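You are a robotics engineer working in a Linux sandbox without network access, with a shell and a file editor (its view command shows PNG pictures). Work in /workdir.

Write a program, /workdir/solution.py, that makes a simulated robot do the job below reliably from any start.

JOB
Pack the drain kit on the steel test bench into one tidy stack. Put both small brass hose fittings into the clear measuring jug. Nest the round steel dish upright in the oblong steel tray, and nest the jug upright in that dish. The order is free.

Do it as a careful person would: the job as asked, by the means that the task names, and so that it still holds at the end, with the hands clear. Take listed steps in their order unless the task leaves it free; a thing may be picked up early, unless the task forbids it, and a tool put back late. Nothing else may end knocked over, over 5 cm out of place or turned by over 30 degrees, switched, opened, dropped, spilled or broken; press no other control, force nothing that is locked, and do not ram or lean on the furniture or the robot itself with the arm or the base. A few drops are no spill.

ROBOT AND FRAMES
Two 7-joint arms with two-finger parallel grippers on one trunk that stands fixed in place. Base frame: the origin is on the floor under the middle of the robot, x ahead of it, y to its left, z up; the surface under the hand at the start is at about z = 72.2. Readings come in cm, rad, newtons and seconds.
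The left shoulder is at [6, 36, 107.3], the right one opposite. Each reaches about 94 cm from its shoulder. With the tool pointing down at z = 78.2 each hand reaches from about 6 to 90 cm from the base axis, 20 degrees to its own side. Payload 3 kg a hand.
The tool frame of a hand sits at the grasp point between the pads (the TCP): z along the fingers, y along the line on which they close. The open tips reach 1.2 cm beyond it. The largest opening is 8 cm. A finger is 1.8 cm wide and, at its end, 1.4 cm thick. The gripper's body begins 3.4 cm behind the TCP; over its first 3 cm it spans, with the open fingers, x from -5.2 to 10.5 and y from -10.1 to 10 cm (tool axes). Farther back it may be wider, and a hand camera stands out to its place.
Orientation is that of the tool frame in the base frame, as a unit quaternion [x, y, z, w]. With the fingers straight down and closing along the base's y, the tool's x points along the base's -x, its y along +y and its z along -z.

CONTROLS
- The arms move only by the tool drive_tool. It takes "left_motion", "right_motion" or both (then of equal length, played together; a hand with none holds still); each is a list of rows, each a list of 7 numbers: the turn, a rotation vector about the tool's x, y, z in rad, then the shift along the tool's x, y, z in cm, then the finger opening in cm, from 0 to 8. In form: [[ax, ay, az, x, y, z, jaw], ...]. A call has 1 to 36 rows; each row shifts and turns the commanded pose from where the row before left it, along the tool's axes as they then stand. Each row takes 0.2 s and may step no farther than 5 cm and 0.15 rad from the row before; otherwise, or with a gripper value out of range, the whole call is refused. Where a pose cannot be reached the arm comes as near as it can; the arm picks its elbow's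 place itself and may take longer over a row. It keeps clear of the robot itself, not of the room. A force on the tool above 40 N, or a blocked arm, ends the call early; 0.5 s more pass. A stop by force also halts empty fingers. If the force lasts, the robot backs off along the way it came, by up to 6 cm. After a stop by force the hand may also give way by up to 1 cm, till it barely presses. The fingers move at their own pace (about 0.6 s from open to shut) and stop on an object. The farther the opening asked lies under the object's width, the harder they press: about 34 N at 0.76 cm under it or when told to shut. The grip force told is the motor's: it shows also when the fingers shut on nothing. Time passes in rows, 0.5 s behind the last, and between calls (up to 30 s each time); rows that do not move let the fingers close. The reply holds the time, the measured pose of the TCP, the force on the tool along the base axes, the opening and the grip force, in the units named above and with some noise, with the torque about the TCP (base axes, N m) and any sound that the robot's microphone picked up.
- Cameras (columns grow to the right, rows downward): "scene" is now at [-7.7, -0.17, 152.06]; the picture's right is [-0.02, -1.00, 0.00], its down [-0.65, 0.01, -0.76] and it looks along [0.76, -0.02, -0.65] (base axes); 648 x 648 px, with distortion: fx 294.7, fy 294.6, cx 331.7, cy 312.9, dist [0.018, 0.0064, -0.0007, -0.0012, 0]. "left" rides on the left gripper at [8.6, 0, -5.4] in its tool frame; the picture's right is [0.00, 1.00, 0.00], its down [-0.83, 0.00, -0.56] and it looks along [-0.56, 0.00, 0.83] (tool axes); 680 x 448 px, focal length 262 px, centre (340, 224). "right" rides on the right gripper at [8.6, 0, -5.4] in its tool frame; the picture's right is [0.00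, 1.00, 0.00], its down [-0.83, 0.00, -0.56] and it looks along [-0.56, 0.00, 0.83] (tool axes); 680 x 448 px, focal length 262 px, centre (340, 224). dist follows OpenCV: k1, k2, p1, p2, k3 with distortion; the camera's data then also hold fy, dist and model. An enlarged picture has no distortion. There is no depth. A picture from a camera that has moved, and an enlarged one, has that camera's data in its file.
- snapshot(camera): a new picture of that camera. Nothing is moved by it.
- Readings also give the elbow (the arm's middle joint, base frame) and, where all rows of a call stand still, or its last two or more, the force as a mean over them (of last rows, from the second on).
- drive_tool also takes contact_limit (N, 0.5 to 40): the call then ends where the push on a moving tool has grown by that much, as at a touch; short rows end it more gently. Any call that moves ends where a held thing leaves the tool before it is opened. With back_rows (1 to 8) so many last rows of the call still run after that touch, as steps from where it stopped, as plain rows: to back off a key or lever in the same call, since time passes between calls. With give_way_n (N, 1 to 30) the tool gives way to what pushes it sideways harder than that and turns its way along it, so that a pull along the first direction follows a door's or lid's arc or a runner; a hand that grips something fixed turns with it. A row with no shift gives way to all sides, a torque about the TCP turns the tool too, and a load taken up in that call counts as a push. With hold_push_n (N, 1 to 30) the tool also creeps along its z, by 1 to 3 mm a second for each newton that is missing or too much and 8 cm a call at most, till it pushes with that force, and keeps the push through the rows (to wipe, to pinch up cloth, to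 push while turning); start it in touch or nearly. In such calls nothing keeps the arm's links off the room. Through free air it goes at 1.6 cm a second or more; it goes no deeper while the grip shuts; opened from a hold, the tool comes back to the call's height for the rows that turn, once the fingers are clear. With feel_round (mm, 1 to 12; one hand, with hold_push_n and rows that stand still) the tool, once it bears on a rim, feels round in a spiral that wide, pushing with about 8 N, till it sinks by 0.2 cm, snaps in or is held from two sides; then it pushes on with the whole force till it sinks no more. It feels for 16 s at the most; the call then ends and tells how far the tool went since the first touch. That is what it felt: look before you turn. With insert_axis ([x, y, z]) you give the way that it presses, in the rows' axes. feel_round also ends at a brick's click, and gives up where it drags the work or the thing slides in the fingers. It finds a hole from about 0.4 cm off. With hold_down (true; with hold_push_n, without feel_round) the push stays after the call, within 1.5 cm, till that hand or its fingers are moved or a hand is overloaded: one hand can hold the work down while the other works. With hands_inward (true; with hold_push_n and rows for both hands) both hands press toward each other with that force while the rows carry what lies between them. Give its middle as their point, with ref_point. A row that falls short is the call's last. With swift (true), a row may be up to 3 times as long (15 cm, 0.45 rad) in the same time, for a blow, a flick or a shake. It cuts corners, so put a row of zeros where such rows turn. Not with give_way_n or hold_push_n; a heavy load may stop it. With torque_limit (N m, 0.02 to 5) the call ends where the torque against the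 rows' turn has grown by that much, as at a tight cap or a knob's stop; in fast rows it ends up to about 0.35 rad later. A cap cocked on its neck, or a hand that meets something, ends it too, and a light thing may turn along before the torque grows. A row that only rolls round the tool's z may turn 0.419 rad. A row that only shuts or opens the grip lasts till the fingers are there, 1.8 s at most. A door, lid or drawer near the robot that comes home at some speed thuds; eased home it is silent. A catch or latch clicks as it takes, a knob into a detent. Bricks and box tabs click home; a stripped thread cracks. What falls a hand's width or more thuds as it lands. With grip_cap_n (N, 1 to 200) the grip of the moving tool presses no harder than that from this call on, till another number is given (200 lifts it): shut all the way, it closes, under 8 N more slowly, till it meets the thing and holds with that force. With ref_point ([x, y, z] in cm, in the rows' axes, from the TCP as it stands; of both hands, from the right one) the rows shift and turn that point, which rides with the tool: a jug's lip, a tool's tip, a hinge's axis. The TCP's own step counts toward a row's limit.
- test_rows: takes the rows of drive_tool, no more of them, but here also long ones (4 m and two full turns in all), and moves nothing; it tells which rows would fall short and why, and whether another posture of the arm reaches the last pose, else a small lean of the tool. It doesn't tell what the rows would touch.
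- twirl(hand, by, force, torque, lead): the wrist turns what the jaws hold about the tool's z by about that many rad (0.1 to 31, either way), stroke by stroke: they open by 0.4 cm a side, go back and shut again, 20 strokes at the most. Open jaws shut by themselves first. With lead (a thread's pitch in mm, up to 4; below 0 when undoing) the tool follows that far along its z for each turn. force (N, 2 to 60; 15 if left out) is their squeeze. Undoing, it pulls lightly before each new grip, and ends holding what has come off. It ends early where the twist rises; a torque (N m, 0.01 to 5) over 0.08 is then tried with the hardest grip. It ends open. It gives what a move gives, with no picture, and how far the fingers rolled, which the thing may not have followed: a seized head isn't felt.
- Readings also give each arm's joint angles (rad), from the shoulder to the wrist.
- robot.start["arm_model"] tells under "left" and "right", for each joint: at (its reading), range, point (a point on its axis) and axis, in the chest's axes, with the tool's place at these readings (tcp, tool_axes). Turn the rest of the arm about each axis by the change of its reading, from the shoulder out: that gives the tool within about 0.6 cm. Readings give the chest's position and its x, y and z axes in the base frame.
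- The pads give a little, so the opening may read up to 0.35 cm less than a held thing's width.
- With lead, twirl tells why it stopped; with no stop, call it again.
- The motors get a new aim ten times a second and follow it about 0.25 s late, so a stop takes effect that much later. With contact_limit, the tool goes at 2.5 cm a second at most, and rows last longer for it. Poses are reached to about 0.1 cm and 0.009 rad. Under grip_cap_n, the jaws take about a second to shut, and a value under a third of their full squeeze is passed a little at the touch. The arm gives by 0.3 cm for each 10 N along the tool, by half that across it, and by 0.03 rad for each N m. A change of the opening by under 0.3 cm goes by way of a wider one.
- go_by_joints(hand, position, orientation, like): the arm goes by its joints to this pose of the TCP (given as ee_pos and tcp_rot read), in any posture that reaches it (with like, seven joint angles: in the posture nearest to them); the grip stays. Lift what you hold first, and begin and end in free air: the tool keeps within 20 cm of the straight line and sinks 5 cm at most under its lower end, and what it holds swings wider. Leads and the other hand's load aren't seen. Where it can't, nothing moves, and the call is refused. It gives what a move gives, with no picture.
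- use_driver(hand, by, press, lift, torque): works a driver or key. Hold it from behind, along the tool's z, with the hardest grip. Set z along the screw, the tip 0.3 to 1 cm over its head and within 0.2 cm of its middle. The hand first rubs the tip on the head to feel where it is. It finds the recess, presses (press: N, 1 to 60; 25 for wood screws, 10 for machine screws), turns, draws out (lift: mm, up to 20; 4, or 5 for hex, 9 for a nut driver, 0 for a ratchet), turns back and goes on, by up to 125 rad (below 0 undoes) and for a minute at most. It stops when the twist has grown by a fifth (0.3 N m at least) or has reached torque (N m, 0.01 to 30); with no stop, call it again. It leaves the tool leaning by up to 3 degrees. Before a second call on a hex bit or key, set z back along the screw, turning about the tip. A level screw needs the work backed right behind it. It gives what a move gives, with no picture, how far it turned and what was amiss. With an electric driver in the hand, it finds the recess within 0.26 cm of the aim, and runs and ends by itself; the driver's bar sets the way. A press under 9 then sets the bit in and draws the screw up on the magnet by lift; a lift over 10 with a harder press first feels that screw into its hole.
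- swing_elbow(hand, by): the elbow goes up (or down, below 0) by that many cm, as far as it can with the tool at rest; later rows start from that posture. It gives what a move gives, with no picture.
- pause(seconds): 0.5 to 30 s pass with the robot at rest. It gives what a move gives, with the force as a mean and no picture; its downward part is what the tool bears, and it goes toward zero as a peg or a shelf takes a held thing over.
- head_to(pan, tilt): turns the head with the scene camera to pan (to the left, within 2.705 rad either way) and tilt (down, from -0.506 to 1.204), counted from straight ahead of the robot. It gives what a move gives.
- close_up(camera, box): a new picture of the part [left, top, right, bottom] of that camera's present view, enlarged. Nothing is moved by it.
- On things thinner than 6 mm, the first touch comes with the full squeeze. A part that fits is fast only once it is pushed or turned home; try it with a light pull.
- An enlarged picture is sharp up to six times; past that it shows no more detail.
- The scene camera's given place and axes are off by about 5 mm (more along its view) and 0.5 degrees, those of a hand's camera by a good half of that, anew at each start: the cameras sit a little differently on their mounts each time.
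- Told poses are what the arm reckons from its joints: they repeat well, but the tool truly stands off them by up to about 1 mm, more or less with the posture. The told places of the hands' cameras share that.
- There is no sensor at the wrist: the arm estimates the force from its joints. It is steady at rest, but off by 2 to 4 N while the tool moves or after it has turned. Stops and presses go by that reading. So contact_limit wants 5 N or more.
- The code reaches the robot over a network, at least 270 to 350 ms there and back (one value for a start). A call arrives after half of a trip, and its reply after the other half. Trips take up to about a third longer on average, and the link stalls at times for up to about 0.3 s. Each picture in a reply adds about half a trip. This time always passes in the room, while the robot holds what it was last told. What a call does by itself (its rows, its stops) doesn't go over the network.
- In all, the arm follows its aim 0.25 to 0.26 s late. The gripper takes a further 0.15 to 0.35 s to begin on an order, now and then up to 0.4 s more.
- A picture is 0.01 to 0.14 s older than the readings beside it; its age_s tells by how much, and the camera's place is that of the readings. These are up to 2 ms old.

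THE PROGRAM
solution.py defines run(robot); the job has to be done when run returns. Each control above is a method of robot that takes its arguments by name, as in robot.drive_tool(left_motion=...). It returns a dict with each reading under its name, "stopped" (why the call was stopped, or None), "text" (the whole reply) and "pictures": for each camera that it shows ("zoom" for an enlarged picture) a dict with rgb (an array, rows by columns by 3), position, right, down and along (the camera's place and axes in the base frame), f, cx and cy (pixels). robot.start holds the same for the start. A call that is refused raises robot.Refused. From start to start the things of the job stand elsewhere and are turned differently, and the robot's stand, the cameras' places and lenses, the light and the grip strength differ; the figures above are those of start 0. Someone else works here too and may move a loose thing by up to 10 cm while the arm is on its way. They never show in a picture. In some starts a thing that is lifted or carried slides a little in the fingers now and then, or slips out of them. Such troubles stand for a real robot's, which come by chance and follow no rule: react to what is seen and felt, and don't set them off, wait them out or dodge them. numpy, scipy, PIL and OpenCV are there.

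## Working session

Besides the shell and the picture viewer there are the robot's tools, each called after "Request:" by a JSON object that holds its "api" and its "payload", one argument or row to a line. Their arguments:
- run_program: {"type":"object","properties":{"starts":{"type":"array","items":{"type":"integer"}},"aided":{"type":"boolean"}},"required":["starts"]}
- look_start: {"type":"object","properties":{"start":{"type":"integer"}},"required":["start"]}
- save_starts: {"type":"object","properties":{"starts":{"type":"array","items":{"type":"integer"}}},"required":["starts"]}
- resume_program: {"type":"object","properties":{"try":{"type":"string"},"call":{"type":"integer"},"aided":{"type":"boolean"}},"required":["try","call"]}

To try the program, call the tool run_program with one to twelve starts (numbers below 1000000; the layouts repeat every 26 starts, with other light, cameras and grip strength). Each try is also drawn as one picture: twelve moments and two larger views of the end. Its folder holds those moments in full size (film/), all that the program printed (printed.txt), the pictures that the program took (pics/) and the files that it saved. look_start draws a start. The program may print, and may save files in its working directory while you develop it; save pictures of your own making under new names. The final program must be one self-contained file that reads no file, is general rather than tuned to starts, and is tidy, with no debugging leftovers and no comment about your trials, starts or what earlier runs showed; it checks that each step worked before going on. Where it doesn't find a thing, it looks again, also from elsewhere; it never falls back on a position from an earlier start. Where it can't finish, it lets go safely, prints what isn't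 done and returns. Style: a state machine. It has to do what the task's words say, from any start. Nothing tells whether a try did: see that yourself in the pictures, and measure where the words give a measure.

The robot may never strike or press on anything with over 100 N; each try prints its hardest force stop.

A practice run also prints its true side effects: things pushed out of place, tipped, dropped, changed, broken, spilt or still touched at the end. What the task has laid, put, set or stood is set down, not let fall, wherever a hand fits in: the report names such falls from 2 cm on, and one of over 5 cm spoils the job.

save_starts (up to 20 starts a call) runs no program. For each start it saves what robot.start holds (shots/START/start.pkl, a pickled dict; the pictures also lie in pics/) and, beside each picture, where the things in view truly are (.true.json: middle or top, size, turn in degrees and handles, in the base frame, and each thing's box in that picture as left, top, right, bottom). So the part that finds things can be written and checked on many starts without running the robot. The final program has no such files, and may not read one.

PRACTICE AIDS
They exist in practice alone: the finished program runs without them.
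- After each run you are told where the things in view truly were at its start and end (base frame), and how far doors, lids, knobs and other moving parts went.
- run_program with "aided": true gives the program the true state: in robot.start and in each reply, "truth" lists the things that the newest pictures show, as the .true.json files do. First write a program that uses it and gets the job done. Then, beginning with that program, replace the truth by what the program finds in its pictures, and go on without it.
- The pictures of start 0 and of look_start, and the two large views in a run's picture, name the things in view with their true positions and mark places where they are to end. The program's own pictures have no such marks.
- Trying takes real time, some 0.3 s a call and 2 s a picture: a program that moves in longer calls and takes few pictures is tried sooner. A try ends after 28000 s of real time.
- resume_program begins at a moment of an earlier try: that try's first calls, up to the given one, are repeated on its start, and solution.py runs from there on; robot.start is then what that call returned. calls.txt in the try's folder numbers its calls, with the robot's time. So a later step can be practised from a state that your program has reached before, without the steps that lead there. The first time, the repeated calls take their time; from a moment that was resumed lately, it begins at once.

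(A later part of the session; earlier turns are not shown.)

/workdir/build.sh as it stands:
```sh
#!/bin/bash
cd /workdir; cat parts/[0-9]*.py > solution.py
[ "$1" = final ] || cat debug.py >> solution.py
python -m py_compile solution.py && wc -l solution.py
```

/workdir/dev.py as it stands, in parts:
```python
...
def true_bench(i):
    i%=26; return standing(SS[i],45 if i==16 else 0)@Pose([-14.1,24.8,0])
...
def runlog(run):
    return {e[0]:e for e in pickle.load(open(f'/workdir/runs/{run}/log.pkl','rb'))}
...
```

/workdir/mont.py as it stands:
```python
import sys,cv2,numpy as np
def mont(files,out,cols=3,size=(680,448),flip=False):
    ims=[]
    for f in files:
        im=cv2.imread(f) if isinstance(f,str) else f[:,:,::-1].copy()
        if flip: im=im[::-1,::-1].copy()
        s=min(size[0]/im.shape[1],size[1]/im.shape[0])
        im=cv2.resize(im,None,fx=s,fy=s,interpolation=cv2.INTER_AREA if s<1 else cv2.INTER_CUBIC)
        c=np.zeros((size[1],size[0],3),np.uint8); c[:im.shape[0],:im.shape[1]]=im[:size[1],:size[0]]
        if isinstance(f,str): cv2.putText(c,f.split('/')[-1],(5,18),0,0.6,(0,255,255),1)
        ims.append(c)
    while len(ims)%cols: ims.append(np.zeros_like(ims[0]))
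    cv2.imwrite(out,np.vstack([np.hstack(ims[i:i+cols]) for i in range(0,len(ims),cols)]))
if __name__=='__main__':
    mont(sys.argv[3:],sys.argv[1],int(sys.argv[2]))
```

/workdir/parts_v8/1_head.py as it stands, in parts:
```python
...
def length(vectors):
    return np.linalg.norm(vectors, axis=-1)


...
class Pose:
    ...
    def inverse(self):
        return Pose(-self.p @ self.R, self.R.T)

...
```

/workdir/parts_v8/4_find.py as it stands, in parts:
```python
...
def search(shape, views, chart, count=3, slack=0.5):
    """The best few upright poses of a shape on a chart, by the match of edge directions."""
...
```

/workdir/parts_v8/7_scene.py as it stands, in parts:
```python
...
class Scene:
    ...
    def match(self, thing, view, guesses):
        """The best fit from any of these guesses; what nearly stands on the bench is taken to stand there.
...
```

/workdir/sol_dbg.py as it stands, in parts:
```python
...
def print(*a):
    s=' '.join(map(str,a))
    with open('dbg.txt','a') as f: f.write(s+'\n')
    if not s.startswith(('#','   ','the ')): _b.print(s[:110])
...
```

Request:
{"api": "run_program", "payload": {
  "starts": [107,105,110,111,112,63,65,67],
  "aided": true
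}}

```text
start 107: the program ran to its end; ended at 352 s after 167 calls; force stops 0; side effects: none; picture: runs/050_start107/film.png
truly, at the start (base frame, cm): brass hose nipple middle [42.2, -37.0, 73.9], turned 112.0 degrees; jug top [33.7, -11.1, 72.6], turned -120.0 degrees; brass hose union middle [33.8, 7.3, 73.7], turned -125.0 degrees; steel parts dish middle [36.9, 34.5, 74.3], turned 110.0 degrees; drip tray top [58.7, 34.8, 72.6], turned 85.0 degrees; measuring jug middle [33.0, -12.4, 79.4], turned -120.0 degrees; parts dish top [36.9, 34.5, 73.6], turned 110.0 degrees; drive isolator middle [78.6, -11.1, 120.9], turned to 0.0 degrees (shut 0.0, open 90.0); black spray gun middle [55.3, -6.8, 73.8], turned -80.0 degrees; black filter housing middle [72.0, -1.5, 76.6], turned -90.0 degrees; steel drip tray middle [58.7, 34.8, 73.9], turned 85.0 degrees
truly, at the end (base frame, cm): brass hose nipple middle [58.1, 33.1, 78.1], turned -56.0 degrees; jug top [58.9, 34.9, 76.3], turned 52.0 degrees; brass hose union middle [59.7, 36.5, 77.8], turned 2.0 degrees; steel parts dish middle [58.8, 34.7, 76.6], turned 78.0 degrees; measuring jug middle [59.8, 36.0, 83.2], turned 52.0 degrees; parts dish top [58.8, 34.7, 75.9], turned 78.0 degrees; motor shaft middle [37.8, -59.4, 83.5], turned to 0.0 degrees (shut 0.0, open 360.0)
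truly, parts that move: drive isolator turns from 0 (shut) to 90 (open) degrees: 0 at the start, 0 to 0 on the way, 0 at the end; motor shaft turns from 0 (shut) to 360 (open) degrees: 0 at the start, 0 to 0 on the way, 0 at the end
The drain kit is packed.

start 105: the program ran to its end; ended at 540 s after 245 calls; force stops 0; side effects: none; picture: runs/050_start105/film.png
truly, at the start (base frame, cm): brass hose nipple middle [69.0, -39.7, 73.9], turned -22.0 degrees; jug top [67.0, -25.5, 72.6], turned -90.0 degrees; brass hose union middle [64.9, -5.2, 73.7], turned 141.0 degrees; steel parts dish middle [82.3, 13.0, 74.3], turned 83.0 degrees; drip tray top [80.0, -8.5, 72.6], turned -90.0 degrees; measuring jug middle [67.0, -27.0, 79.4], turned -90.0 degrees; parts dish top [82.3, 13.0, 73.6], turned 83.0 degrees
truly, at the end (base frame, cm): brass hose nipple middle [81.2, -10.2, 78.1], turned -61.0 degrees; jug top [80.3, -8.5, 76.3], turned 131.0 degrees; brass hose union middle [80.1, -6.7, 77.8], turned 31.0 degrees; steel parts dish middle [80.0, -8.5, 76.6], turned -174.0 degrees; drip tray top [80.0, -8.5, 72.6], turned -90.0 degrees; measuring jug middle [79.3, -7.4, 83.2], turned 131.0 degrees; parts dish top [80.0, -8.5, 75.9], turned -174.0 degrees
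truly, parts that move: motor shaft turns from 0 (shut) to 360 (open) degrees: 0 at the start, 0 to 0 on the way, 0 at the end; drive isolator turns from 0 (shut) to 90 (open) degrees: 0 at the start, 0 to 0 on the way, 0 at the end
carry: the right arm stopped: stopped in row 20 (right hand): the held thing left the tool; the commanded pose
The drain kit is packed.

start 110: the program ran to its end; ended at 340 s after 156 calls; force stops 0; side effects: none; picture: runs/050_start110/film.png
truly, at the start (base frame, cm): brass hose nipple middle [67.3, -35.3, 73.9], turned 43.0 degrees; jug top [51.9, -10.6, 72.6], turned -90.0 degrees; brass hose union middle [52.4, 15.0, 73.7], turned 179.0 degrees; steel parts dish middle [57.7, 31.2, 74.3], turned -59.0 degrees; drip tray top [81.6, 16.3, 72.6], turned 46.0 degrees; measuring jug middle [51.9, -12.1, 79.4], turned -90.0 degrees; parts dish top [57.7, 31.2, 73.6], turned -59.0 degrees; drive isolator middle [98.6, -11.1, 120.9], turned to 0.0 degrees (shut 0.0, open 90.0); black spray gun middle [75.3, -14.7, 73.8], turned -80.0 degrees
truly, at the end (base frame, cm): brass hose nipple middle [80.5, 14.5, 78.1], turned 0.0 degrees; jug top [81.7, 16.1, 76.3], turned -117.0 degrees; brass hose union middle [82.9, 17.5, 77.8], turned 167.0 degrees; steel parts dish middle [81.6, 16.3, 76.6], turned 150.0 degrees; drip tray top [81.6, 16.3, 72.6], turned 46.0 degrees; measuring jug middle [80.9, 14.9, 83.2], turned -117.0 degrees; parts dish top [81.7, 16.3, 75.9], turned 150.0 degrees
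truly, parts that move: drive isolator turns from 0 (shut) to 90 (open) degrees: 0 at the start, 0 to 0 on the way, 0 at the end; motor shaft turns from 0 (shut) to 360 (open) degrees: 0 at the start, 0 to 0 on the way, 0 at the end
The drain kit is packed.

start 111: the program ran to its end; ended at 289 s after 136 calls; force stops 0; side effects: none; picture: runs/050_start111/film.png
truly, at the start (base frame, cm): brass hose nipple middle [56.3, -24.6, 73.9], turned 149.0 degrees; jug top [58.5, -12.7, 72.6], turned 88.0 degrees; brass hose union middle [59.6, 5.0, 73.7], turned 29.0 degrees; steel parts dish middle [75.2, 33.2, 74.3], turned -30.0 degrees; drip tray top [78.4, 5.0, 72.6], turned 103.0 degrees; measuring jug middle [58.6, -11.3, 79.4], turned 88.0 degrees; parts dish top [75.2, 33.2, 73.6], turned -30.0 degrees
truly, at the end (base frame, cm): brass hose nipple middle [78.7, 7.9, 78.2], turned 173.0 degrees; jug top [78.6, 5.0, 76.3], turned 104.0 degrees; brass hose union middle [79.1, 3.4, 77.7], turned 45.0 degrees; steel parts dish middle [78.5, 5.0, 76.6], turned 24.0 degrees; drip tray top [78.4, 4.9, 72.6], turned 103.0 degrees; measuring jug middle [78.3, 6.3, 83.1], turned 104.0 degrees; parts dish top [78.5, 5.0, 75.9], turned 24.0 degrees
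truly, parts that move: motor shaft turns from 0 (shut) to 360 (open) degrees: 0 at the start, 0 to 0 on the way, 0 at the end; drive isolator turns from 0 (shut) to 90 (open) degrees: 0 at the start, 0 to 0 on the way, 0 at the end
The drain kit is packed.

start 112: the program ran to its end; ended at 371 s after 179 calls; force stops 0; side effects: none; picture: runs/050_start112/film.png
truly, at the start (base frame, cm): brass hose nipple middle [47.5, -46.1, 73.9], turned -98.0 degrees; jug top [52.3, -19.5, 72.6], turned -101.0 degrees; brass hose union middle [67.0, -5.7, 73.7], turned 65.0 degrees; steel parts dish middle [52.2, 8.4, 74.3], turned 170.0 degrees; drip tray top [83.9, 0.0, 72.6], turned 133.0 degrees; measuring jug middle [52.0, -20.9, 79.4], turned -101.0 degrees; parts dish top [52.2, 8.4, 73.6], turned 170.0 degrees; motor shaft middle [57.8, -59.4, 83.5], turned to 0.0 degrees (shut 0.0, open 360.0)
truly, at the end (base frame, cm): brass hose nipple middle [84.7, -2.5, 78.0], turned 33.0 degrees; jug top [85.1, 0.2, 76.3], turned 135.0 degrees; brass hose union middle [83.8, 1.0, 77.8], turned -87.0 degrees; steel parts dish middle [84.0, 0.1, 76.6], turned -15.0 degrees; drip tray top [83.9, 0.0, 72.6], turned 133.0 degrees; measuring jug middle [84.2, 1.4, 83.1], turned 135.0 degrees; parts dish top [84.0, 0.1, 75.9], turned -15.0 degrees
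truly, parts that move: motor shaft turns from 0 (shut) to 360 (open) degrees: 0 at the start, 0 to 0 on the way, 0 at the end; drive isolator turns from 0 (shut) to 90 (open) degrees: 0 at the start, 0 to 0 on the way, 0 at the end
carry: the right arm stopped: stopped in row 1 (right hand): the held thing left the tool; the commanded pose 
The drain kit is packed.

start 63: the program ran to its end; ended at 380 s after 169 calls; force stops 0; side effects: none; picture: runs/050_start63/film.png
truly, at the start (base frame, cm): brass hose nipple middle [53.3, -34.8, 73.9], turned -86.0 degrees; jug top [56.8, -16.5, 72.6], turned 14.0 degrees; brass hose union middle [73.9, 15.9, 73.7], turned 51.0 degrees; steel parts dish middle [57.0, 25.3, 74.3], turned -7.0 degrees; drip tray top [88.3, 15.8, 72.6], turned 16.0 degrees; measuring jug middle [58.2, -16.2, 79.4], turned 14.0 degrees; parts dish top [57.0, 25.3, 73.6], turned -7.0 degrees
truly, at the end (base frame, cm): brass hose nipple middle [89.3, 17.7, 77.8], turned 15.0 degrees; jug top [88.7, 14.9, 76.3], turned 77.0 degrees; brass hose union middle [90.2, 13.3, 77.9], turned -100.0 degrees; steel parts dish middle [88.4, 15.7, 76.6], turned 149.0 degrees; measuring jug middle [89.0, 16.3, 83.2], turned 77.0 degrees; parts dish top [88.4, 15.7, 75.9], turned 149.0 degrees
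truly, parts that move: motor shaft turns from 0 (shut) to 360 (open) degrees: 0 at the start, 0 to 0 on the way, 0 at the end; drive isolator turns from 0 (shut) to 90 (open) degrees: 0 at the start, 0 to 0 on the way, 0 at the end
The drain kit is packed.

start 65: the program ran to its end; ended at 268 s after 126 calls; force stops 0; side effects: none; picture: runs/050_start65/film.png
truly, at the start (base frame, cm): brass hose nipple middle [60.1, -34.0, 73.9], turned -142.0 degrees; jug top [60.7, -11.3, 72.6], turned 98.0 degrees; brass hose union middle [61.2, 22.4, 73.7], turned -180.0 degrees; steel parts dish middle [85.7, 40.0, 74.3], turned 103.0 degrees; drip tray top [61.7, 33.9, 72.6], turned 98.0 degrees; measuring jug middle [60.5, -9.9, 79.4], turned 98.0 degrees; parts dish top [85.7, 40.0, 73.6], turned 103.0 degrees; steel drip tray middle [61.7, 33.9, 73.9], turned 98.0 degrees
truly, at the end (base frame, cm): brass hose nipple middle [63.8, 33.5, 78.0], turned 80.0 degrees; jug top [61.7, 34.1, 76.3], turned -167.0 degrees; brass hose union middle [60.0, 34.0, 77.8], turned -115.0 degrees; steel parts dish middle [61.5, 33.9, 76.6], turned -54.0 degrees; drip tray top [61.7, 33.9, 72.6], turned 98.0 degrees; measuring jug middle [60.2, 33.7, 83.2], turned -167.0 degrees; parts dish top [61.5, 33.9, 75.9], turned -54.0 degrees
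truly, parts that move: motor shaft turns from 0 (shut) to 360 (open) degrees: 0 at the start, 0 to 0 on the way, 0 at the end
The drain kit is packed.

start 67: the program ran to its end; ended at 822 s after 396 calls; force stops 0; side effects: hose union on the floor; picture: runs/050_start67/film.png
truly, at the start (base frame, cm): brass hose nipple middle [62.0, -32.4, 73.9], turned 116.0 degrees; jug top [67.0, -2.9, 72.6], turned -90.0 degrees; brass hose union middle [70.0, 12.4, 73.7], turned -25.0 degrees; steel parts dish middle [89.6, 33.8, 74.3], turned 177.0 degrees; drip tray top [85.2, 17.1, 72.6], turned -88.0 degrees; measuring jug middle [67.0, -4.4, 79.4], turned -90.0 degrees; parts dish top [89.6, 33.8, 73.6], turned 177.0 degrees
truly, at the end (base frame, cm): brass hose nipple middle [85.3, 18.5, 78.1], turned 87.0 degrees; jug top [85.1, 17.1, 76.3], turned -73.0 degrees; brass hose union middle [48.2, 8.7, 1.5], turned -105.0 degrees; steel parts dish middle [85.1, 17.1, 76.6], turned 178.0 degrees; drip tray top [85.2, 17.1, 72.6], turned -88.0 degrees; measuring jug middle [85.5, 15.7, 83.2], turned -73.0 degrees; parts dish top [85.1, 17.1, 75.9], turned 178.0 degrees
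truly, parts that move: motor shaft turns from 0 (shut) to 360 (open) degrees: 0 at the start, 0 to 0 on the way, 0 at the end; drive isolator turns from 0 (shut) to 90 (open) degrees: 0 at the start, 0 to 0 on the way, 0 at the end
carry: the left arm stopped: stopped in row 7 (left hand): the held thing left the tool; the commanded pose is
approach: no fitting shows there from close by
approach: no fitting shows there from close by
choose_fitting: a fitting is not to be seen, or out of reach
choose_fitting: a fitting is not to be seen, or out of reach
choose_fitting: a fitting is not to be seen, or out of reach
choose_fitting: a fitting is not to be seen, or out of reach
choose_fitting: a fitting is not to be seen, or out of reach
choose_fitting: a fitting is not to be seen, or out of reach
choose_fitting: a fitting is not to be seen, or out of reach
choose_fitting: a fitting is not to be seen, or out of reach
choose_fitting: a fitting is not to be seen, or out of reach
choose_fitting: a fitting is not to be seen, or out of reach
choose_fitting: a fitting is not to be seen, or out of reach
Not done: both fittings into the jug
```

```bash
cd /workdir && head -70 runs/050_start67/dbg.txt | cut -c1-220; grep -c "jug to the dish" runs/050*/dbg.txt; grep -h "left the tool" runs/0[345]*/dbg.txt | wc -l
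```

```text
#0 t0 first_look [array([ 0.11, -0.36,  0.19]), array([ 0.28, -0.04, -0.42])]
   #0 bench sh 0.27 seen 1.70 [ 55.96 -34.32  72.2 ] y-0 t0.0
#0 t0 survey 
   #6 bench sh 0.56 seen 1.45 [ 55.84 -34.21  72.2 ] y-0 t0.0
   #7 confirm dish True sh 0.91 seen 0.88 [89.64 33.69 72.2 ] y-0 t0.0 err [ 0.04 -0.11  0.  ] truetilt 0
   #8 confirm tray True sh 0.69 seen 0.91 [85.22 17.31 72.2 ] y92 t0.0 err [0.02 0.21 0.  ] truetilt 0 dyaw 179.9
   #9 confirm jug True sh 0.62 seen 1.00 [66.84 -2.82 72.2 ] y-87 t0.0 err [-0.16  0.08  0.  ] truetilt 0 dyaw 2.5
   fittings [(array([69.99, 12.32]), 'union err [-0.01 -0.08] dyaw -5 tilt 0'), (array([ 61.91, -32.69]), 'nipple err [-0.09 -0.29] dyaw -26 tilt 0')] doubtful 1 clutter 1121
#9 t13 choose 
the right hand takes the fitting to the jug
#9 t13 approach right cost 0.0 [ 61.91 -32.69  74.  ] lean 0 yaw 90 jaw 5.2 j5 -0.0
   #15 fitting N sh 0.51 seen 1.00 [ 62.07 -32.44] nipple err [ 0.07 -0.04] dyaw 0 tilt 0
#15 t38 close_in gap 5.22 F [ 0.1 -1.8  0.1] at [ 61.91 -32.65  88.07]
   #18 fitting N sh 0.51 seen 1.00 [ 62.06 -32.31] nipple err [0.06 0.09] dyaw -0 tilt 0
#18 t46 grasp right cost 0.3 [ 62.06 -32.31  74.  ] lean 0 yaw 116 jaw 5.2 j5 -0.0
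#20 t53 lift gap 2.96 F [-0.2  0.3 -0.4] at [ 62.07 -32.31  73.95]
#21 t55 carry right cost 0.0 [67.36 -1.3  84.3 ] lean 0 yaw 71 jaw 4.2 j5 -0.0
   #24 confirm jug True sh 0.43 seen 0.87 [67.08 -2.99 72.2 ] y-88 t0.0 err [ 0.08 -0.09  0.  ] truetilt 0 dyaw 1.9
#24 t64 drop_in right cost 0.1 [67.59 -1.47 84.3 ] lean 0 yaw 71 jaw 4.2 j5 -0.0
   #28 in jug 1 area 8.9 mid [-1.23  0.49] true [array([-15.19,   3.51]), array([-1.38,  0.65])]
#28 t72 choose gap 4.18 F [-1.2 -2.5 -2.4] at [67.61 -1.52 98.26]
the left hand takes the fitting to the jug
#28 t72 approach left cost 2.7 [69.99 12.32 74.  ] lean 0 yaw 40 jaw 5.2 j5 -0.0
   #31 elbow right [-0.278, -0.684, -0.346, 2.576, -0.248, 1.237, -0.648]
   #33 elbow right [-0.728, -0.824, -0.211, 2.646, -0.164, 1.311, -0.866]
   #35 elbow right [-0.951, -0.862, -0.101, 2.679, -0.08, 1.325, -1.0]
   #40 fitting U sh 0.51 seen 1.00 [69.97 12.31] union err [-0.03 -0.09] dyaw 0 tilt 0
#40 t96 close_in gap 5.22 F [0.8 0.2 1.2] at [70.   12.32 87.92]
   #41 MOVED brass hose union [70.0, 12.4, 73.7] -> [65.7, 9.2, 73.7] tilt 0
   #43 fitting U sh 0.39 seen 1.00 [65.65  9.12] union err [-0.05 -0.08] dyaw -0 tilt 0
#44 t108 approach left cost 2.2 [69.97 12.31 74.  ] lean 0 yaw 35 jaw 5.2 j5 -0.0
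   #48 fitting U sh 0.48 seen 1.00 [65.66  9.11] union err [-0.04 -0.09] dyaw 0 tilt 0
#48 t110 approach left cost 7.7 [65.66  9.11 74.25] lean 40 yaw 42 jaw 5.2 j5 0.4
   #52 fitting U sh 0.52 seen 1.00 [65.73  9.16] union err [ 0.03 -0.04] dyaw -0 tilt 0
#52 t115 close_in gap 5.22 F [ 0.4 -0.9 -0.6] at [72.33 15.2  85.37]
   #55 fitting U sh 0.42 seen 1.00 [65.75  9.15] union err [ 0.05 -0.05] dyaw -0 tilt 0
#55 t122 grasp left cost 6.9 [65.75  9.15 74.25] lean 40 yaw 42 jaw 5.2 j5 0.4
#57 t129 slide_out gap 3.37 F [ 0.3 -0.3  1.4] at [65.73  9.02 74.23]
#59 t132 set_down left cost 3.6 [64.33 11.82 74.23] lean 40 yaw 41 jaw 4.2 j5 0.4
   touch True [-0.7, -1.0, -0.6, -0.9, -0.7, -1.2, -1.4, -1.6, -1.1, 2.0]
#70 t149 release gap 3.37 F [-1.3  0.   2.1] at [64.35 11.82 74.21]
   #74 fitting U sh 0.47 seen 1.00 [64.4  11.85] union err [ 0.   -0.05] dyaw -1 tilt 0
#74 t152 choose gap 4.14 F [ 0.1  0.2 -1. ] at [68.19 15.31 80.15]
the left hand takes the fitting to the jug
#74 t152 approach left cost 1.6 [64.4  11.85 74.  ] lean 0 yaw -79 jaw 5.2 j5 -0.0
   #77 elbow left [0.065, 0.522, 0.349, 1.894, -0.246, 0.766, -0.833]
   #79 fitting U sh 0.59 seen 1.00 [64.49 11.92] union err [0.09 0.02] dyaw -0 tilt 0
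#79 t164 close_in gap 5.14 F [-2.4 -0.9  0.1] at [64.43 11.78 88.08]
   #82 fitting U sh 0.62 seen 1.00 [64.5  11.99] union err [0.1  0.09] dyaw -0 tilt 0
#82 t170 grasp left cost 1.7 [64.5  11.99 74.  ] lean 0 yaw -78 jaw 5.2 j5 -0.0
#84 t178 lift gap 3.37 F [-1.   1.4 -0.6] at [64.49 12.01 73.98]
#85 t180 carry left cost 1.6 [66.58 -4.51 84.3 ] lean 0 yaw -108 jaw 4.2 j5 -0.0
carry: the left arm stopped: stopped in row 7 (left hand): the held thing left the tool; the commanded pose is now the measured one
#87 t183 recover gap 0.0 F [-1.3 -0.8 -0.2] at [64.77  9.58 90.44]
   #88 MOVED brass hose union [47.4, 4.1, 5.7] -> [48.2, 8.7, 1.5] tilt 0
#90 t187 survey 
   #96 bench sh 0.67 seen 1.03 [ 56.04 -34.18  72.2 ] y-0 t0.0
   #97 confirm dish True sh 0.90 seen 0.74 [89.52 33.77 72.2 ] y-0 t0.0 err [-0.08 -0.03  0.  ] truetilt 0
   #98 confirm tray True sh 0.72 seen 1.00 [85.21 17.31 72.2 ] y92 t0.0 err [0.01 0.21 0.  ] truetilt 0 dyaw 180.0
   #99 confirm jug True sh 0.60 seen 1.00 [66.9 -2.7 72.2] y-88 t0.0 err [-0.1  0.2  0. ] truetilt 0 dyaw 1.9
   fittings [] doubtful 1 clutter 894
#99 t199 choose 
#99 t199 count 
   #104 confirm jug True sh 0.62 seen 1.00 [67.07 -2.93 72.2 ] y-88 t0.0 err [ 0.07 -0.03  0.  ] truetilt 0 dyaw 1.5
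   #105 in jug 1 area 9.6 mid [-1.16  0.51] true [array([-12.1 , -18.48]), array([-1.38,  0.64])]
#105 t217 choose 
#105 t217 choose 
the right hand takes the fitting to the jug
#105 t217 approach right cost 6.9 [ 80.51 -20.57  74.  ] lean 0 yaw 30 jaw 5.2 j5 -0.0
   #109 fitting NOT U sh 0.00 seen 0.00 [ 80.51 -20.57] nipple err [ 12.91 -19.07] dyaw 19 tilt 0
runs/050_start105/dbg.txt:1
runs/050_start107/dbg.txt:1
runs/050_start110/dbg.txt:1
runs/050_start111/dbg.txt:1
runs/050_start112/dbg.txt:1
runs/050_start63/dbg.txt:3
runs/050_start65/dbg.txt:1
runs/050_start67/dbg.txt:1
40
```

```bash
cd /workdir && cat parts/6_room.py
```

```text
# ---------------------------------------------------------------- planning

@dataclass(eq=False)
class Thing:
    name: str
    shape: Shape
    pose: Pose = None

    @property
    def skin(self):
        return self.pose @ self.shape.skin

    @property
    def seat(self):
        return Pose(self.pose @ [0, 0, self.shape.seat], turn("z", self.pose.yaw))


@dataclass
class Plan(Grip):
    """A grip with the arm that makes it, the pose from which it goes in, and the joint angles there."""
    arm: Arm
    hover: Pose
    angles: np.ndarray

    @property
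    def sweep(self):
        """Places that the tool and the forearm pass on the way in."""
        forearm = self.arm.chain.forearm(self.angles[None])[0]
        return [self.tool, *map(Pose, forearm), *map(Pose, forearm + self.tool.p - self.hover.p)]


def hand_clearance(grip, points):
    """The least distance from some points to all the space that the hand takes on its way in along its z."""
    boxes = hand_boxes(grip.jaw)
    boxes[:, 0, 2] -= 25
    local = grip.tool.inverse() @ points
    local = local[(np.abs(local[:, :2]) < 13).all(axis=1) & (local[:, 2] < 4)]
    outside = np.maximum(boxes[:, None, 0] - local, local - boxes[:, None, 1])
    return length(np.maximum(outside, 0)).min(initial=2.5)


class Room:
    """The space over the bench, for a hand that has to go right up to some things and to keep away from the others."""
    MARGIN, HEADROOM, ROUND_SHOULDER = 3, 2.0, 35.0
    LOW, CELLS = np.array([-40, -160]), (220, 320)
    HAND = np.vstack([filled(box, 2.5) for box in hand_boxes(6.0)])

    def __init__(self, bench, arms, clutter, near=(), others=(), unsure=()):
        """Routes give the unsure things a wide berth: they may have been moved since they were seen."""
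        self.bench = bench
        self.robot = {arm: KDTree(np.vstack([arm.column, other.column, other.parked]))
                      for arm, other in itertools.permutations(arms)}
        self.near = np.vstack([NO_POINTS, *(thing.skin for thing in near)])
        tall = clutter[:, 2] > BENCH_Z + 3.5
        solid = np.vstack([bench @ BENCH.skin, clutter[~tall], *(thing.skin for thing in others)])
        self.vague = clutter[tall]
        self.firm = np.vstack([solid, bench @ BENCH.walls])
        self.tree, self.ground = KDTree(self.firm), KDTree(np.vstack([self.firm, self.vague])[:, :2])
        berths = [Pose(thing.pose.p) @ ring(radius, thing.shape.height)
                  for thing in unsure for radius in np.arange(2, thing.shape.reach + 8, 3)]
        points = np.vstack([solid, self.vague, self.near, *berths])
        tops = np.full(self.CELLS, BENCH_Z + 1)
        np.maximum.at(tops, self.cell(points), points[:, 2])
        span = np.arange(-self.MARGIN, self.MARGIN + 1)
        self.tops = ndimage.grey_dilation(tops, footprint=np.hypot(span, span[:, None]) <= self.MARGIN)

    def cell(self, points):
        return tuple(np.clip(np.round(points[:, :2] - self.LOW).astype(int), 0, np.subtract(self.CELLS, 1)).T)

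    def inward(self, points):
        """How far points lie from the bench's front edge, or from its end if that is nearer."""
        x, y, _ = (self.bench.inverse() @ points).T
        return np.minimum(x, BENCH.half_width - abs(y))

    def lift_needed(self, points):
        return max(0.0, (self.tops[self.cell(points)] + self.HEADROOM - points[:, 2]).max())

    def drawn_back(self, tool, at_least):
        """The tool drawn back along its z until no part of the hand is under or close beside anything."""
        return next((pose for pose in map(tool.backed, range(at_least, 30))
                     if self.lift_needed(pose @ self.HAND) < self.HEADROOM), tool.backed(30))

    def hover(self, tool):
        """Where the hand looks at the work before it goes in; a hand that lies low has less room behind it."""
        return self.drawn_back(tool, 14 if tool.tilt > 140 else 8)

    def crowding(self, grip, load):
        gap = hand_clearance(grip, self.firm)
        if len(load):
            gap = min(gap, self.tree.query(grip.tool @ load)[0].min() - 0.5)
        if gap < 0.35 or lowest_point(grip.tool, grip.jaw) < BENCH_Z + 0.3 or hand_clearance(grip, self.near) < 0.25:
            return np.inf
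        return 2 * (2.5 - gap) ** 2 + 25 * max(0, 1.3 - gap) ** 2 + max(0, 2 - hand_clearance(grip, self.vague)) ** 2

    def cheapest(self, arm, grips, load=NO_POINTS, bound=np.inf):
        """The least awkward of some grips that the arm can make; load holds points in the tool frame."""
        grips = sorted((grip for grip in grips if length(grip.tool.p - arm.chain.shoulder) < 96),
                       key=lambda grip: grip.cost)
        best = None
        for first in range(0, len(grips), 72):
            batch = [replace(grip, cost=grip.cost + self.crowding(grip, load))
                     for grip in grips[first:first + 72] if grip.cost < bound]
            batch = [grip for grip in batch if grip.cost < bound]
            if not batch:
                continue
            hovers = [self.hover(grip.tool) for grip in batch]
            down, strain_down = arm.chain.postures([grip.tool for grip in batch])
            up, strain_up = arm.chain.solve(hovers, down)
            forearm_gap = self.tree.query(np.hstack([arm.chain.forearm(down), arm.chain.forearm(up)]))[0].min(axis=1)
            robot_gap = self.robot[arm].query([hover @ self.HAND[::7] for hover in hovers])[0].min(axis=1)
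            costs = ([grip.cost for grip in batch] + np.maximum(strain_down, strain_up)
                     + (np.maximum(0, 12 - forearm_gap) / 2) ** 2 + (np.maximum(0, 17 - robot_gap) / 2.5) ** 2)
            costs[(forearm_gap < 8) | (robot_gap < 11) | (np.abs(up - down).max(axis=1) > 1.3)] = np.inf
            k = costs.argmin()
            if costs[k] < bound:
                best, bound = Plan(batch[k].tool, batch[k].jaw, costs[k], arm, hovers[k], up[k]), costs[k]
        return best

    def slides(self, grip, load):
        """The short ways that the hand can take with its load just over the bench, each with a cost; easiest first."""
        tightest, least = min(40, max(6, self.crowding(grip, load)) + 4), min(4, self.inward(grip.tool.p)) - 0.3
        queue, seen = [(0.0, (0, 0), [grip.tool])], {(0, 0)}
        while queue:
            cost, (x, y), way = heapq.heappop(queue)
            yield cost, way
            for cell in set(itertools.product((x - 1, x, x + 1), (y - 1, y, y + 1))) - seen:
                seen.add(cell)
                tool = grip.tool.shifted(self.bench.R @ [1.4 * cell[0], 1.4 * cell[1], min(1.0, 0.5 * len(way))])
                crowding, inward = self.crowding(replace(grip, tool=tool), load), self.inward(tool.p)
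                if crowding < tightest and inward > least and len(way) < 19:
                    toll = 0.04 + 0.01 * crowding + 0.1 * np.exp(-inward / 4)
                    heapq.heappush(queue, (cost + toll * apart(tool, way[-1]), cell, [*way, tool]))

    def fall_risk(self, places):
        """Of a load on a way: it grows with the height, near the edge, and over other things."""
        danger = 2 * np.exp(-self.inward(places) / 4) + (self.ground.query(places[:, :2])[0] < 2)
        return (danger * (places[:, 2] - BENCH_Z) / 18)[1:] @ length(np.diff(places, axis=0))

    def routes(self, arm, goal, angles, pace, load=NO_POINTS, upright=None):
        """Clear ways to a place straight above the goal, the lowest and safest first.

        The joints end near the given angles. In the tool frame, load holds points and upright a pose that stays level.
        """
        start, now, body = arm.pose, arm.angles, np.vstack([self.HAND, load])
        angles = arm.chain.solve([goal], angles[None])[0][0]
        shares = np.linspace(0, 1, 3 + int(max(length(goal.p - start.p), 20 * np.abs(angles - now).max()) / pace))
        postures = now + np.outer(shares, angles - now)
        _, _, tips, frames = arm.chain.forward(postures)
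        wrists = (arm.chain.forearm(postures)[:, 4:, None] + ring(3, -5, 4)).reshape(len(shares), -1, 3) - tips[:, None]
        frames = [Pose(R=R) for R in frames]
        if upright:
            frames = [(frame @ upright).levelled() @ upright.inverse() for frame in frames]
        spans = np.minimum(np.linspace(apart(start, arm.base), apart(goal, arm.base), len(shares)), self.ROUND_SHOULDER)
        routes = []
        for bulge in lattice((0, -8, 4, 8, 13, 18), (0, -10, 10), [0]) @ self.bench.R.T:
            places = np.linspace(start.p, goal.p, len(shares)) + np.outer(np.sin(np.pi * shares), bulge)
            outward = (places - arm.base.p) * [1, 1, 0]
            places += outward * np.maximum(0, spans / length(outward) - 1)[:, None]
            poses = [start, *(Pose(place, frame.R) for place, frame in zip(places[1:-1], frames[1:-1])), goal]
            z = ndimage.maximum_filter1d([pose.p[2] + self.lift_needed(np.vstack([pose @ body, pose.p + wrist]))
                                          for pose, wrist in zip(poses, wrists)], 3)
            z = np.minimum(np.maximum.accumulate(z), np.maximum.accumulate(z[::-1])[::-1])
            poses = [pose.shifted((level - pose.p[2]) * UP) for pose, level in zip(poses, z)]
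            depth = (self.bench.inverse() @ places)[:, 0]
            if depth.max() < max(depth[0], depth[-1], 30) + 1:
                risk = self.fall_risk(np.array([pose @ load.mean(axis=0) for pose in poses])) if len(load) else 0
                routes.append((z.max() + 0.5 * length(bulge) + risk, poses))
        return [poses for _, poses in sorted(routes, key=lambda entry: entry[0])]

    def route(self, arm, goal, angles, onward=(), **details):
        """The first of these ways along which the arm gets to the goal and to some onward poses."""
        for poses in self.routes(arm, goal, angles, **details):
            if arm.can_follow(poses, [goal, *onward]):
                return poses
        raise Mishap(f"the {arm.side} arm finds no way there")

    def free_spots(self, radius):
        """Places on the bench with room around them for a thing of that radius."""
        spots = self.bench @ lattice(np.arange(max(6, radius), 35, 2.5),
                                     np.arange(-40, BENCH.half_width - 10, 2.5), [0])
        return spots[self.ground.query(spots[:, :2])[0] > radius + 2.5]
```

```bash
cd /workdir && cat > t81.py <<'E'
from dev import *
import re,os
R=[]
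for d in sorted(glob.glob('runs/0[345]*/dbg.txt')):
    run=d.split('/')[1]; lines=open(d).read().split('\n'); job=''; b=true_bench(int(run.split('start')[1])); lean=0
    if not os.path.exists(f'runs/{run}/log.pkl'): continue
    for i,l in enumerate(lines):
        if l.startswith('the '): job=l
        m=re.search(r'grasp .*?\[(.*?)\] lean (\d+)',l)
        if m: lean=int(m.group(2)); g=np.array(m.group(1).split(),float)
        if 'left the tool' in l and 'fitting' in job:
            m=re.search(r'#(\d+).* at \[(.*?)\]',lines[i+1]); n=int(m.group(1)); p=np.array(m.group(2).split(),float)
            L=runlog(run); before={}
            for k in sorted(L):
                if k<n: before.update({t['name']:t for t in L[k][3].get('truth',[])})
            names=[k for k in before if k.startswith('brass hose')]
            if not names: continue
            name=min(names,key=lambda k:length((before[k]['centre']-g)[:2]))
            after=[t for k in sorted(L) if k>n for t in L[k][3].get('truth',[]) if t['name']==name]
            if not after: print(run,'gone',p); continue
            q=np.array(after[0]['centre'])
            print(run,l[:9],name[11:],'lean',lean,'h %.1f inward %.1f tojug %.1f'%(p[2]-72.2,(b.inverse()@p)[0],length((p-before['jug']['top'])[:2])),'moved',((q-p)@b.R)[:2],'dist %.1f'%length((q-p)[:2]),'z',q[2],'tilt',after[0]['tilt'])
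E
python t81.py
```

```text
030_start22 lift: the nipple lean 0 h 7.9 inward 13.2 tojug 27.8 moved [-0.31  0.73] dist 0.8 z 73.9 tilt 0
031_start26 carry: th nipple lean 60 h 19.2 inward 8.0 tojug 23.5 moved [-0.02 12.32] dist 12.3 z 73.9 tilt 180
031_start32 carry: th union lean 0 h 18.3 inward 6.3 tojug 10.6 moved [-0.12  6.69] dist 6.7 z 73.7 tilt 0
031_start34 carry: th union lean 0 h 5.9 inward 21.1 tojug 20.2 moved [-0.55  0.16] dist 0.6 z 73.7 tilt 0
034_start26 carry: th nipple lean 30 h 19.1 inward 5.9 tojug 3.7 moved [ -53.54 -104.05] dist 117.0 z 1.5 tilt 90
034_start39 carry: th nipple lean 10 h 14.9 inward 8.6 tojug 22.5 moved [ 0.29 -1.07] dist 1.1 z 73.9 tilt 0
035_start26 carry: th union lean 10 h 15.9 inward 13.8 tojug 20.0 moved [-1.75 -6.65] dist 6.9 z 73.7 tilt 180
035_start26 carry: th nipple lean 30 h 13.0 inward 5.4 tojug 33.0 moved [14.76 -2.49] dist 15.0 z 1.5 tilt 116
035_start36 carry: th nipple lean 10 h 17.0 inward 3.4 tojug 29.8 moved [-14.07  49.02] dist 51.0 z 1.5 tilt 116
035_start42 lift: the union lean 10 h 7.3 inward 7.2 tojug 18.5 moved [-0.61 -0.71] dist 0.9 z 73.7 tilt 0
035_start42 carry: th nipple lean 60 h 20.1 inward 5.7 tojug 22.7 moved [-43.55 -31.84] dist 53.9 z 1.5 tilt 116
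035_start45 carry: th nipple lean 10 h 18.5 inward 8.8 tojug 14.8 moved [-146.37   14.79] dist 147.1 z 1.7 tilt 61
035_start46 carry: th union lean 0 h 18.4 inward 7.2 tojug 20.7 moved [0.   2.01] dist 2.0 z 73.7 tilt 0
035_start49 recover:  union lean 0 h 5.8 inward 12.1 tojug 22.6 moved [ 0.02 -0.15] dist 0.2 z 73.7 tilt 0
035_start50 recover:  nipple lean 10 h 8.8 inward 2.4 tojug 21.3 moved [-141.31   48.46] dist 149.4 z 1.5 tilt 90
038_start0 lift: the nipple lean 60 h 18.4 inward 13.3 tojug 27.5 moved [12.45 10.85] dist 16.5 z 73.7 tilt 90
038_start22 lift: the nipple lean 10 h 10.8 inward 15.3 tojug 21.2 moved [-8.83 -1.76] dist 9.0 z 73.7 tilt 90
038_start22 lift: the nipple lean 10 h 8.6 inward 20.9 tojug 23.2 moved [ 0.24 -2.14] dist 2.2 z 73.9 tilt 0
038_start22 lift: the nipple lean 10 h 8.3 inward 22.1 tojug 22.9 moved [-0.98 -0.19] dist 1.0 z 73.9 tilt 0
039_start55 carry: th union lean 0 h 14.8 inward 7.9 tojug 18.6 moved [-2.91  3.41] dist 4.5 z 73.9 tilt 108
039_start55 carry: th nipple lean 51 h 18.8 inward 10.8 tojug 27.1 moved [6.67 0.62] dist 6.7 z 73.9 tilt 180
039_start68 lift: the union lean 0 h 7.4 inward 12.4 tojug 15.5 moved [-0.11 -0.08] dist 0.1 z 73.7 tilt 0
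039_start68 carry: th nipple lean 0 h 15.8 inward 6.5 tojug 19.5 moved [-1.88 -6.1 ] dist 6.4 z 73.9 tilt 61
039_start68 recover:  nipple lean 0 h 5.7 inward 4.8 tojug 25.8 moved [-0.34 -0.08] dist 0.3 z 73.9 tilt 61
040_start53 carry: th nipple lean 0 h 18.2 inward 10.0 tojug 13.1 moved [ 1.02 -6.38] dist 6.5 z 73.9 tilt 0
040_start53 carry: th nipple lean 0 h 18.2 inward 10.1 tojug 14.3 moved [-8.06 -9.54] dist 12.5 z 73.9 tilt 61
040_start58 carry: th nipple lean 0 h 13.0 inward 9.5 tojug 27.6 moved [  5.84 -11.4 ] dist 12.8 z 73.9 tilt 61
040_start58 slide_out nipple lean 61 h 4.1 inward 12.8 tojug 35.1 moved [ 2.31 -1.94] dist 3.0 z 73.9 tilt 61
041_start70 lift: the nipple lean 0 h 9.3 inward 8.7 tojug 29.1 moved [-0.06  0.05] dist 0.1 z 73.9 tilt 0
041_start71 lift: the nipple lean 0 h 7.1 inward 4.1 tojug 41.7 moved [0.15 0.07] dist 0.2 z 73.9 tilt 0
043_start106 carry: th nipple lean 0 h 20.4 inward 4.4 tojug 34.6 moved [ 1.64 -5.1 ] dist 5.4 z 73.9 tilt 0
043_start109 lift: the nipple lean 0 h 8.2 inward 7.2 tojug 18.7 moved [-0.54 -0.36] dist 0.6 z 73.9 tilt 0
050_start105 carry: th nipple lean 0 h 18.3 inward 9.6 tojug 16.2 moved [ 0.91 -6.58] dist 6.6 z 73.9 tilt 0
050_start112 carry: th nipple lean 0 h 5.7 inward 1.6 tojug 26.9 moved [ 1.8  -4.29] dist 4.7 z 73.7 tilt 90
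050_start67 carry: th union lean 0 h 18.2 inward 8.9 tojug 12.7 moved [-16.57  -0.88] dist 16.6 z 1.5 tilt 0
```

```bash
cd /workdir && python - <<'E'
import glob,re,collections
c=collections.Counter()
for d in sorted(glob.glob('runs/0[345]*/dbg.txt')):
    state='';job=''
    for l in open(d):
        m=re.match(r'#\d+ t\d+ (\w+)',l)
        if m: state=m.group(1)
        if l.startswith('the '): job=' '.join(l.split()[5:])
        m=re.search(r'MOVED (.*?) \[(.*?)\] -> \[(.*?)\]',l)
        if m:
            a,b=[list(map(float,m.group(k).split(','))) for k in(2,3)]
            if ((a[0]-b[0])**2+(a[1]-b[1])**2)**.5>2.5: c[(m.group(1).replace(' union','').replace(' nipple',''),state,job)]+=1
for k,v in c.most_common(): print(v,k)
E
grep -n "jug to the dish" -A22 runs/050_start63/dbg.txt | cut -c1-190
```

```text
40 ('brass hose', 'grasp', 'fitting to the side')
26 ('brass hose', 'close_in', 'fitting to the jug')
7 ('brass hose', 'recover', 'fitting to the jug')
5 ('steel parts dish', 'close_in', 'dish to the tray')
2 ('brass hose', 'recover', 'jug to the dish')
2 ('brass hose', 'grasp', 'jug to the dish')
2 ('brass hose', 'grasp', 'fitting to the jug')
2 ('brass hose', 'approach', 'fitting to the jug')
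2 ('brass hose', 'carry', 'fitting to the jug')
1 ('measuring jug', 'recover', 'jug to the dish')
1 ('brass hose', 'close_in', 'fitting to the side')
1 ('brass hose', 'carry', 'fitting to the side')
1 ('black spray gun', 'slide_out', 'fitting to the jug')
1 ('measuring jug', 'slide_out', 'fitting to the jug')
56:the left hand takes the jug to the dish
57-#81 t195 approach left cost 0.2 [ 55.21 -11.34  84.45] lean 4 yaw -164 jaw 3.0 j5 0.0
58-   #84 confirm jug True sh 0.53 seen 1.00 [ 56.65 -16.23  72.2 ] y14 t0.0 err [-0.15 -0.03  0.  ] truetilt 0 dyaw 0.8
59-   #85 in jug 2 area 19.2 mid [0.44 0.1 ] true [array([-0.21, -2.11]), array([1.45, 2.12])]
60-#85 t203 close_in gap 3.02 F [-1.3 -0.1 -0.4] at [ 55.03 -10.32  98.62]
61-   #87 confirm jug True sh 0.56 seen 0.92 [ 56.71 -16.22  72.2 ] y12 t0.0 err [-0.09 -0.02  0.  ] truetilt 0 dyaw -1.0
62-#87 t210 grasp left cost 0.3 [ 55.37 -10.78  84.45] lean 4 yaw -166 jaw 3.0 j5 0.0
63-#89 t217 lift gap 0.47 F [-0.8 -1.4 -0.7] at [ 55.39 -10.8   84.4 ]
64-   #91 in hand jug sh 0.63 seen 0.56 [ 56.61 -16.09  76.27] y12 t1.4 err [-0.09  0.11  0.17] truetilt 0 dyaw 0.1 gap 0.45
65-#91 t219 carry left cost 0.7 [83.55 18.08 87.89] lean 5 yaw -121 jaw 2.2 j5 0.0
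66-   #94 in hand jug sh 0.60 seen 0.71 [87.72 14.31 79.44] y52 t3.9 err [-0.18  0.11  0.34] truetilt 4 dyaw -2.9 gap 0.45
67-   #95 confirm dish True sh 0.70 seen 1.00 [88.19 15.59 74.46] y16 t0.6 err [-0.1  -0.13 -0.04] truetilt 1
68-#95 t227 carry left cost 0.8 [83.62 18.07 89.09] lean 7 yaw -121 jaw 2.2 j5 -0.0
69-   #98 in hand jug sh 0.55 seen 0.74 [88.33 15.08 80.49] y51 t0.6 err [-0.27  0.08  0.09] truetilt 1 dyaw -4.1 gap 0.45
70-   #99 confirm dish True sh 0.68 seen 1.00 [88.15 15.6  74.46] y16 t0.5 err [-0.14 -0.12 -0.04] truetilt 1
71-#99 t232 set_down left cost 0.6 [83.54 18.28 89.18] lean 7 yaw -121 jaw 2.2 j5 -0.0
72-   touch True [-2.0, -2.2, -3.0, -3.4, -1.0, 1.2]
73-#106 t247 release gap 0.38 F [-0.7  0.1  1.8] at [83.53 18.26 89.71]
74-   #109 confirm dish True sh 0.86 seen 1.00 [88.11 15.76 74.46] y14 t6.8 err [-0.23 -0.08 -0.05] truetilt 7
75-   #110 confirm jug True sh 0.57 seen 1.00 [88.11 15.16 75.95] y51 t7.5 err [-0.29  0.16  0.05] truetilt 7 dyaw 0.3
76-#110 t253 choose gap 2.18 F [-0.8 -0.7  0.3] at [ 81.89  18.32 103.58]
77:the left hand takes the jug to the dish
78-#110 t253 approach left cost 2.0 [85.19 18.06 89.  ] lean 15 yaw 36 jaw 3.0 j5 -0.2
79-   #114 confirm jug True sh 0.58 seen 1.00 [88.14 14.91 75.93] y50 t6.8 err [-0.26 -0.09  0.03] truetilt 7 dyaw -1.4
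80-   #115 in jug 2 area 22.6 mid [ 0.54 -0.95] true [array([-1.28, -1.74]), array([2.7 , 0.07])]
81-#115 t268 close_in gap 2.99 F [ 1.6 -5.   1.9] at [ 82.71  15.41 102.52]
82-   #117 confirm jug True sh 0.53 seen 0.83 [88.11 14.97 76.01] y48 t7.2 err [-0.29 -0.03  0.11] truetilt 7 dyaw -2.8
83-#117 t275 grasp left cost 2.0 [85.34 18.13 88.96] lean 14 yaw 34 jaw 3.0 j5 -0.2
84-#119 t281 lift gap 0.38 F [-1.   0.6 -0.3] at [85.37 18.08 88.89]
85-   #121 in hand jug sh 0.71 seen 0.53 [87.56 15.19 79.82] y45 t8.6 err [-0.24 -0.11  0.12] truetilt 9 dyaw -2.7 gap 0.36
86-#121 t283 carry left cost 0.1 [83.2  18.47 88.13] lean 13 yaw 66 jaw 2.2 j5 -0.2
87-   #124 in hand jug sh 0.59 seen 0.53 [87.75 15.84 81.63] y76 t2.0 err [-0.35 -0.16  0.33] truetilt 1 dyaw -1.0 gap 0.36
88-   #125 confirm dish True sh 0.75 seen 0.90 [88.23 15.75 74.63] y13 t6.5 err [-0.12 -0.08  0.12] truetilt 7
89-#125 t288 set_down left cost 0.2 [83.27 18.37 88.13] lean 15 yaw 66 jaw 2.2 j5 -0.2
90-   touch True [-4.2, -3.6, -4.0, -4.2, -2.8, -3.3, -1.9, 1.1]
91-#134 t307 release gap 0.38 F [0.8 0.4 1.4] at [83.25 18.38 88.39]
92-   #137 confirm dish True sh 0.87 seen 1.00 [88.36 15.48 74.61] y16 t6.9 err [-0.01 -0.08  0.1 ] truetilt 7
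93-   #138 confirm jug True sh 0.55 seen 1.00 [88.28 15.59 76.02] y73 t7.3 err [-0.12 -0.31  0.12] truetilt 7 dyaw -4.0
94-#138 t312 choose gap 2.18 F [ 1.  -0.2 -0.2] at [ 80.22  16.43 101.73]
95:the left hand takes the jug to the dish
96-#138 t312 approach left cost 1.5 [82.64 18.77 88.08] lean 20 yaw -109 jaw 3.0 j5 0.3
97-   #142 confirm jug True sh 0.63 seen 1.00 [88.27 15.91 76.04] y75 t6.3 err [-0.13  0.01  0.14] truetilt 7 dyaw -1.7
98-   #143 in jug 2 area 22.3 mid [ 0.85 -0.67] true [array([-1.  , -1.71]), array([2.93, 0.25])]
99-#143 t328 close_in gap 2.97 F [-2.4  4.7 -1.8] at [ 82.3   23.57 101.32]
100-   #145 confirm jug True sh 0.47 seen 0.89 [88.23 15.9  76.06] y74 t5.7 err [-0.17  0.    0.16] truetilt 7 dyaw -2.8
101-#145 t335 grasp left cost 1.3 [82.43 18.62 88.13] lean 19 yaw -106 jaw 3.0 j5 0.3
102-#147 t341 lift gap 0.47 F [0.3 0.8 0.5] at [82.43 18.6  88.12]
103-   #149 in hand jug sh 0.72 seen 0.59 [87.83 16.01 79.88] y78 t5.5 err [-0.17  0.01  0.08] truetilt 6 dyaw 2.0 gap 0.47
104-#149 t343 carry left cost 1.4 [83.21 16.34 88.41] lean 13 yaw -105 jaw 2.2 j5 0.2
105-   #152 in hand jug sh 0.66 seen 0.59 [88.54 14.86 81.76] y79 t0.2 err [-0.26  0.06  0.16] truetilt 1 dyaw 2.1 gap 0.47
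106-   #153 confirm dish True sh 0.62 seen 0.88 [88.24 15.47 74.52] y8 t6.5 err [-0.09 -0.1   0.  ] truetilt 6
107-#153 t347 set_down left cost 1.3 [83.09 16.25 88.34] lean 13 yaw -105 jaw 2.2 j5 0.2
108-   touch True [-3.4, -3.5, -2.9, -3.9, -4.4, -3.9, -4.2, -2.0]
109-#162 t366 release gap 0.47 F [ 1.2  0.4 -1. ] at [83.1  16.39 88.51]
110-   #165 confirm dish True sh 0.76 seen 1.00 [88.2  15.55 74.49] y16 t0.5 err [-0.21 -0.13 -0.02] truetilt 0
111-   #166 confirm jug True sh 0.64 seen 1.00 [88.52 14.91 76.01] y75 t0.2 err [-0.18  0.01  0.11] truetilt 0 dyaw -2.1
112-#166 t370 choose gap 2.18 F [ 0.9  0.1 -0.5] at [ 82.61  19.53 102.08]
113-#166 t370 wind_up 
114-   #169 elbow left [-0.229, -0.998, -0.145, 2.735, -0.127, 1.4, -0.283]
115-The drain kit is packed.
```

```bash
cd /workdir && grep -l "MOVED black spray\|MOVED measuring" runs/0[345]*/dbg.txt; grep "MOVED black spray\|MOVED measuring" runs/0[345]*/dbg.txt | cut -c1-170; ./build.sh final; awk 'length>120' solution.py | wc -l; grep -n "truth\|open(\|pickle" solution.py; python -m pyflakes solution.py 2>/dev/null; cp solution.py final_051.py
```

```text
runs/031_start26/dbg.txt
runs/039_start66/dbg.txt
runs/031_start26/dbg.txt:   #183 MOVED measuring jug [58.7, 7.0, 81.0] -> [56.0, 8.2, 79.4] tilt 0
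runs/039_start66/dbg.txt:   #44 MOVED black spray gun [85.3, -1.5, 73.8] -> [90.1, 3.4, 73.8] tilt 0
runs/039_start66/dbg.txt:   #45 MOVED measuring jug [64.0, -12.3, 79.4] -> [60.9, -11.6, 79.4] tilt 0
1833 solution.py
0
```

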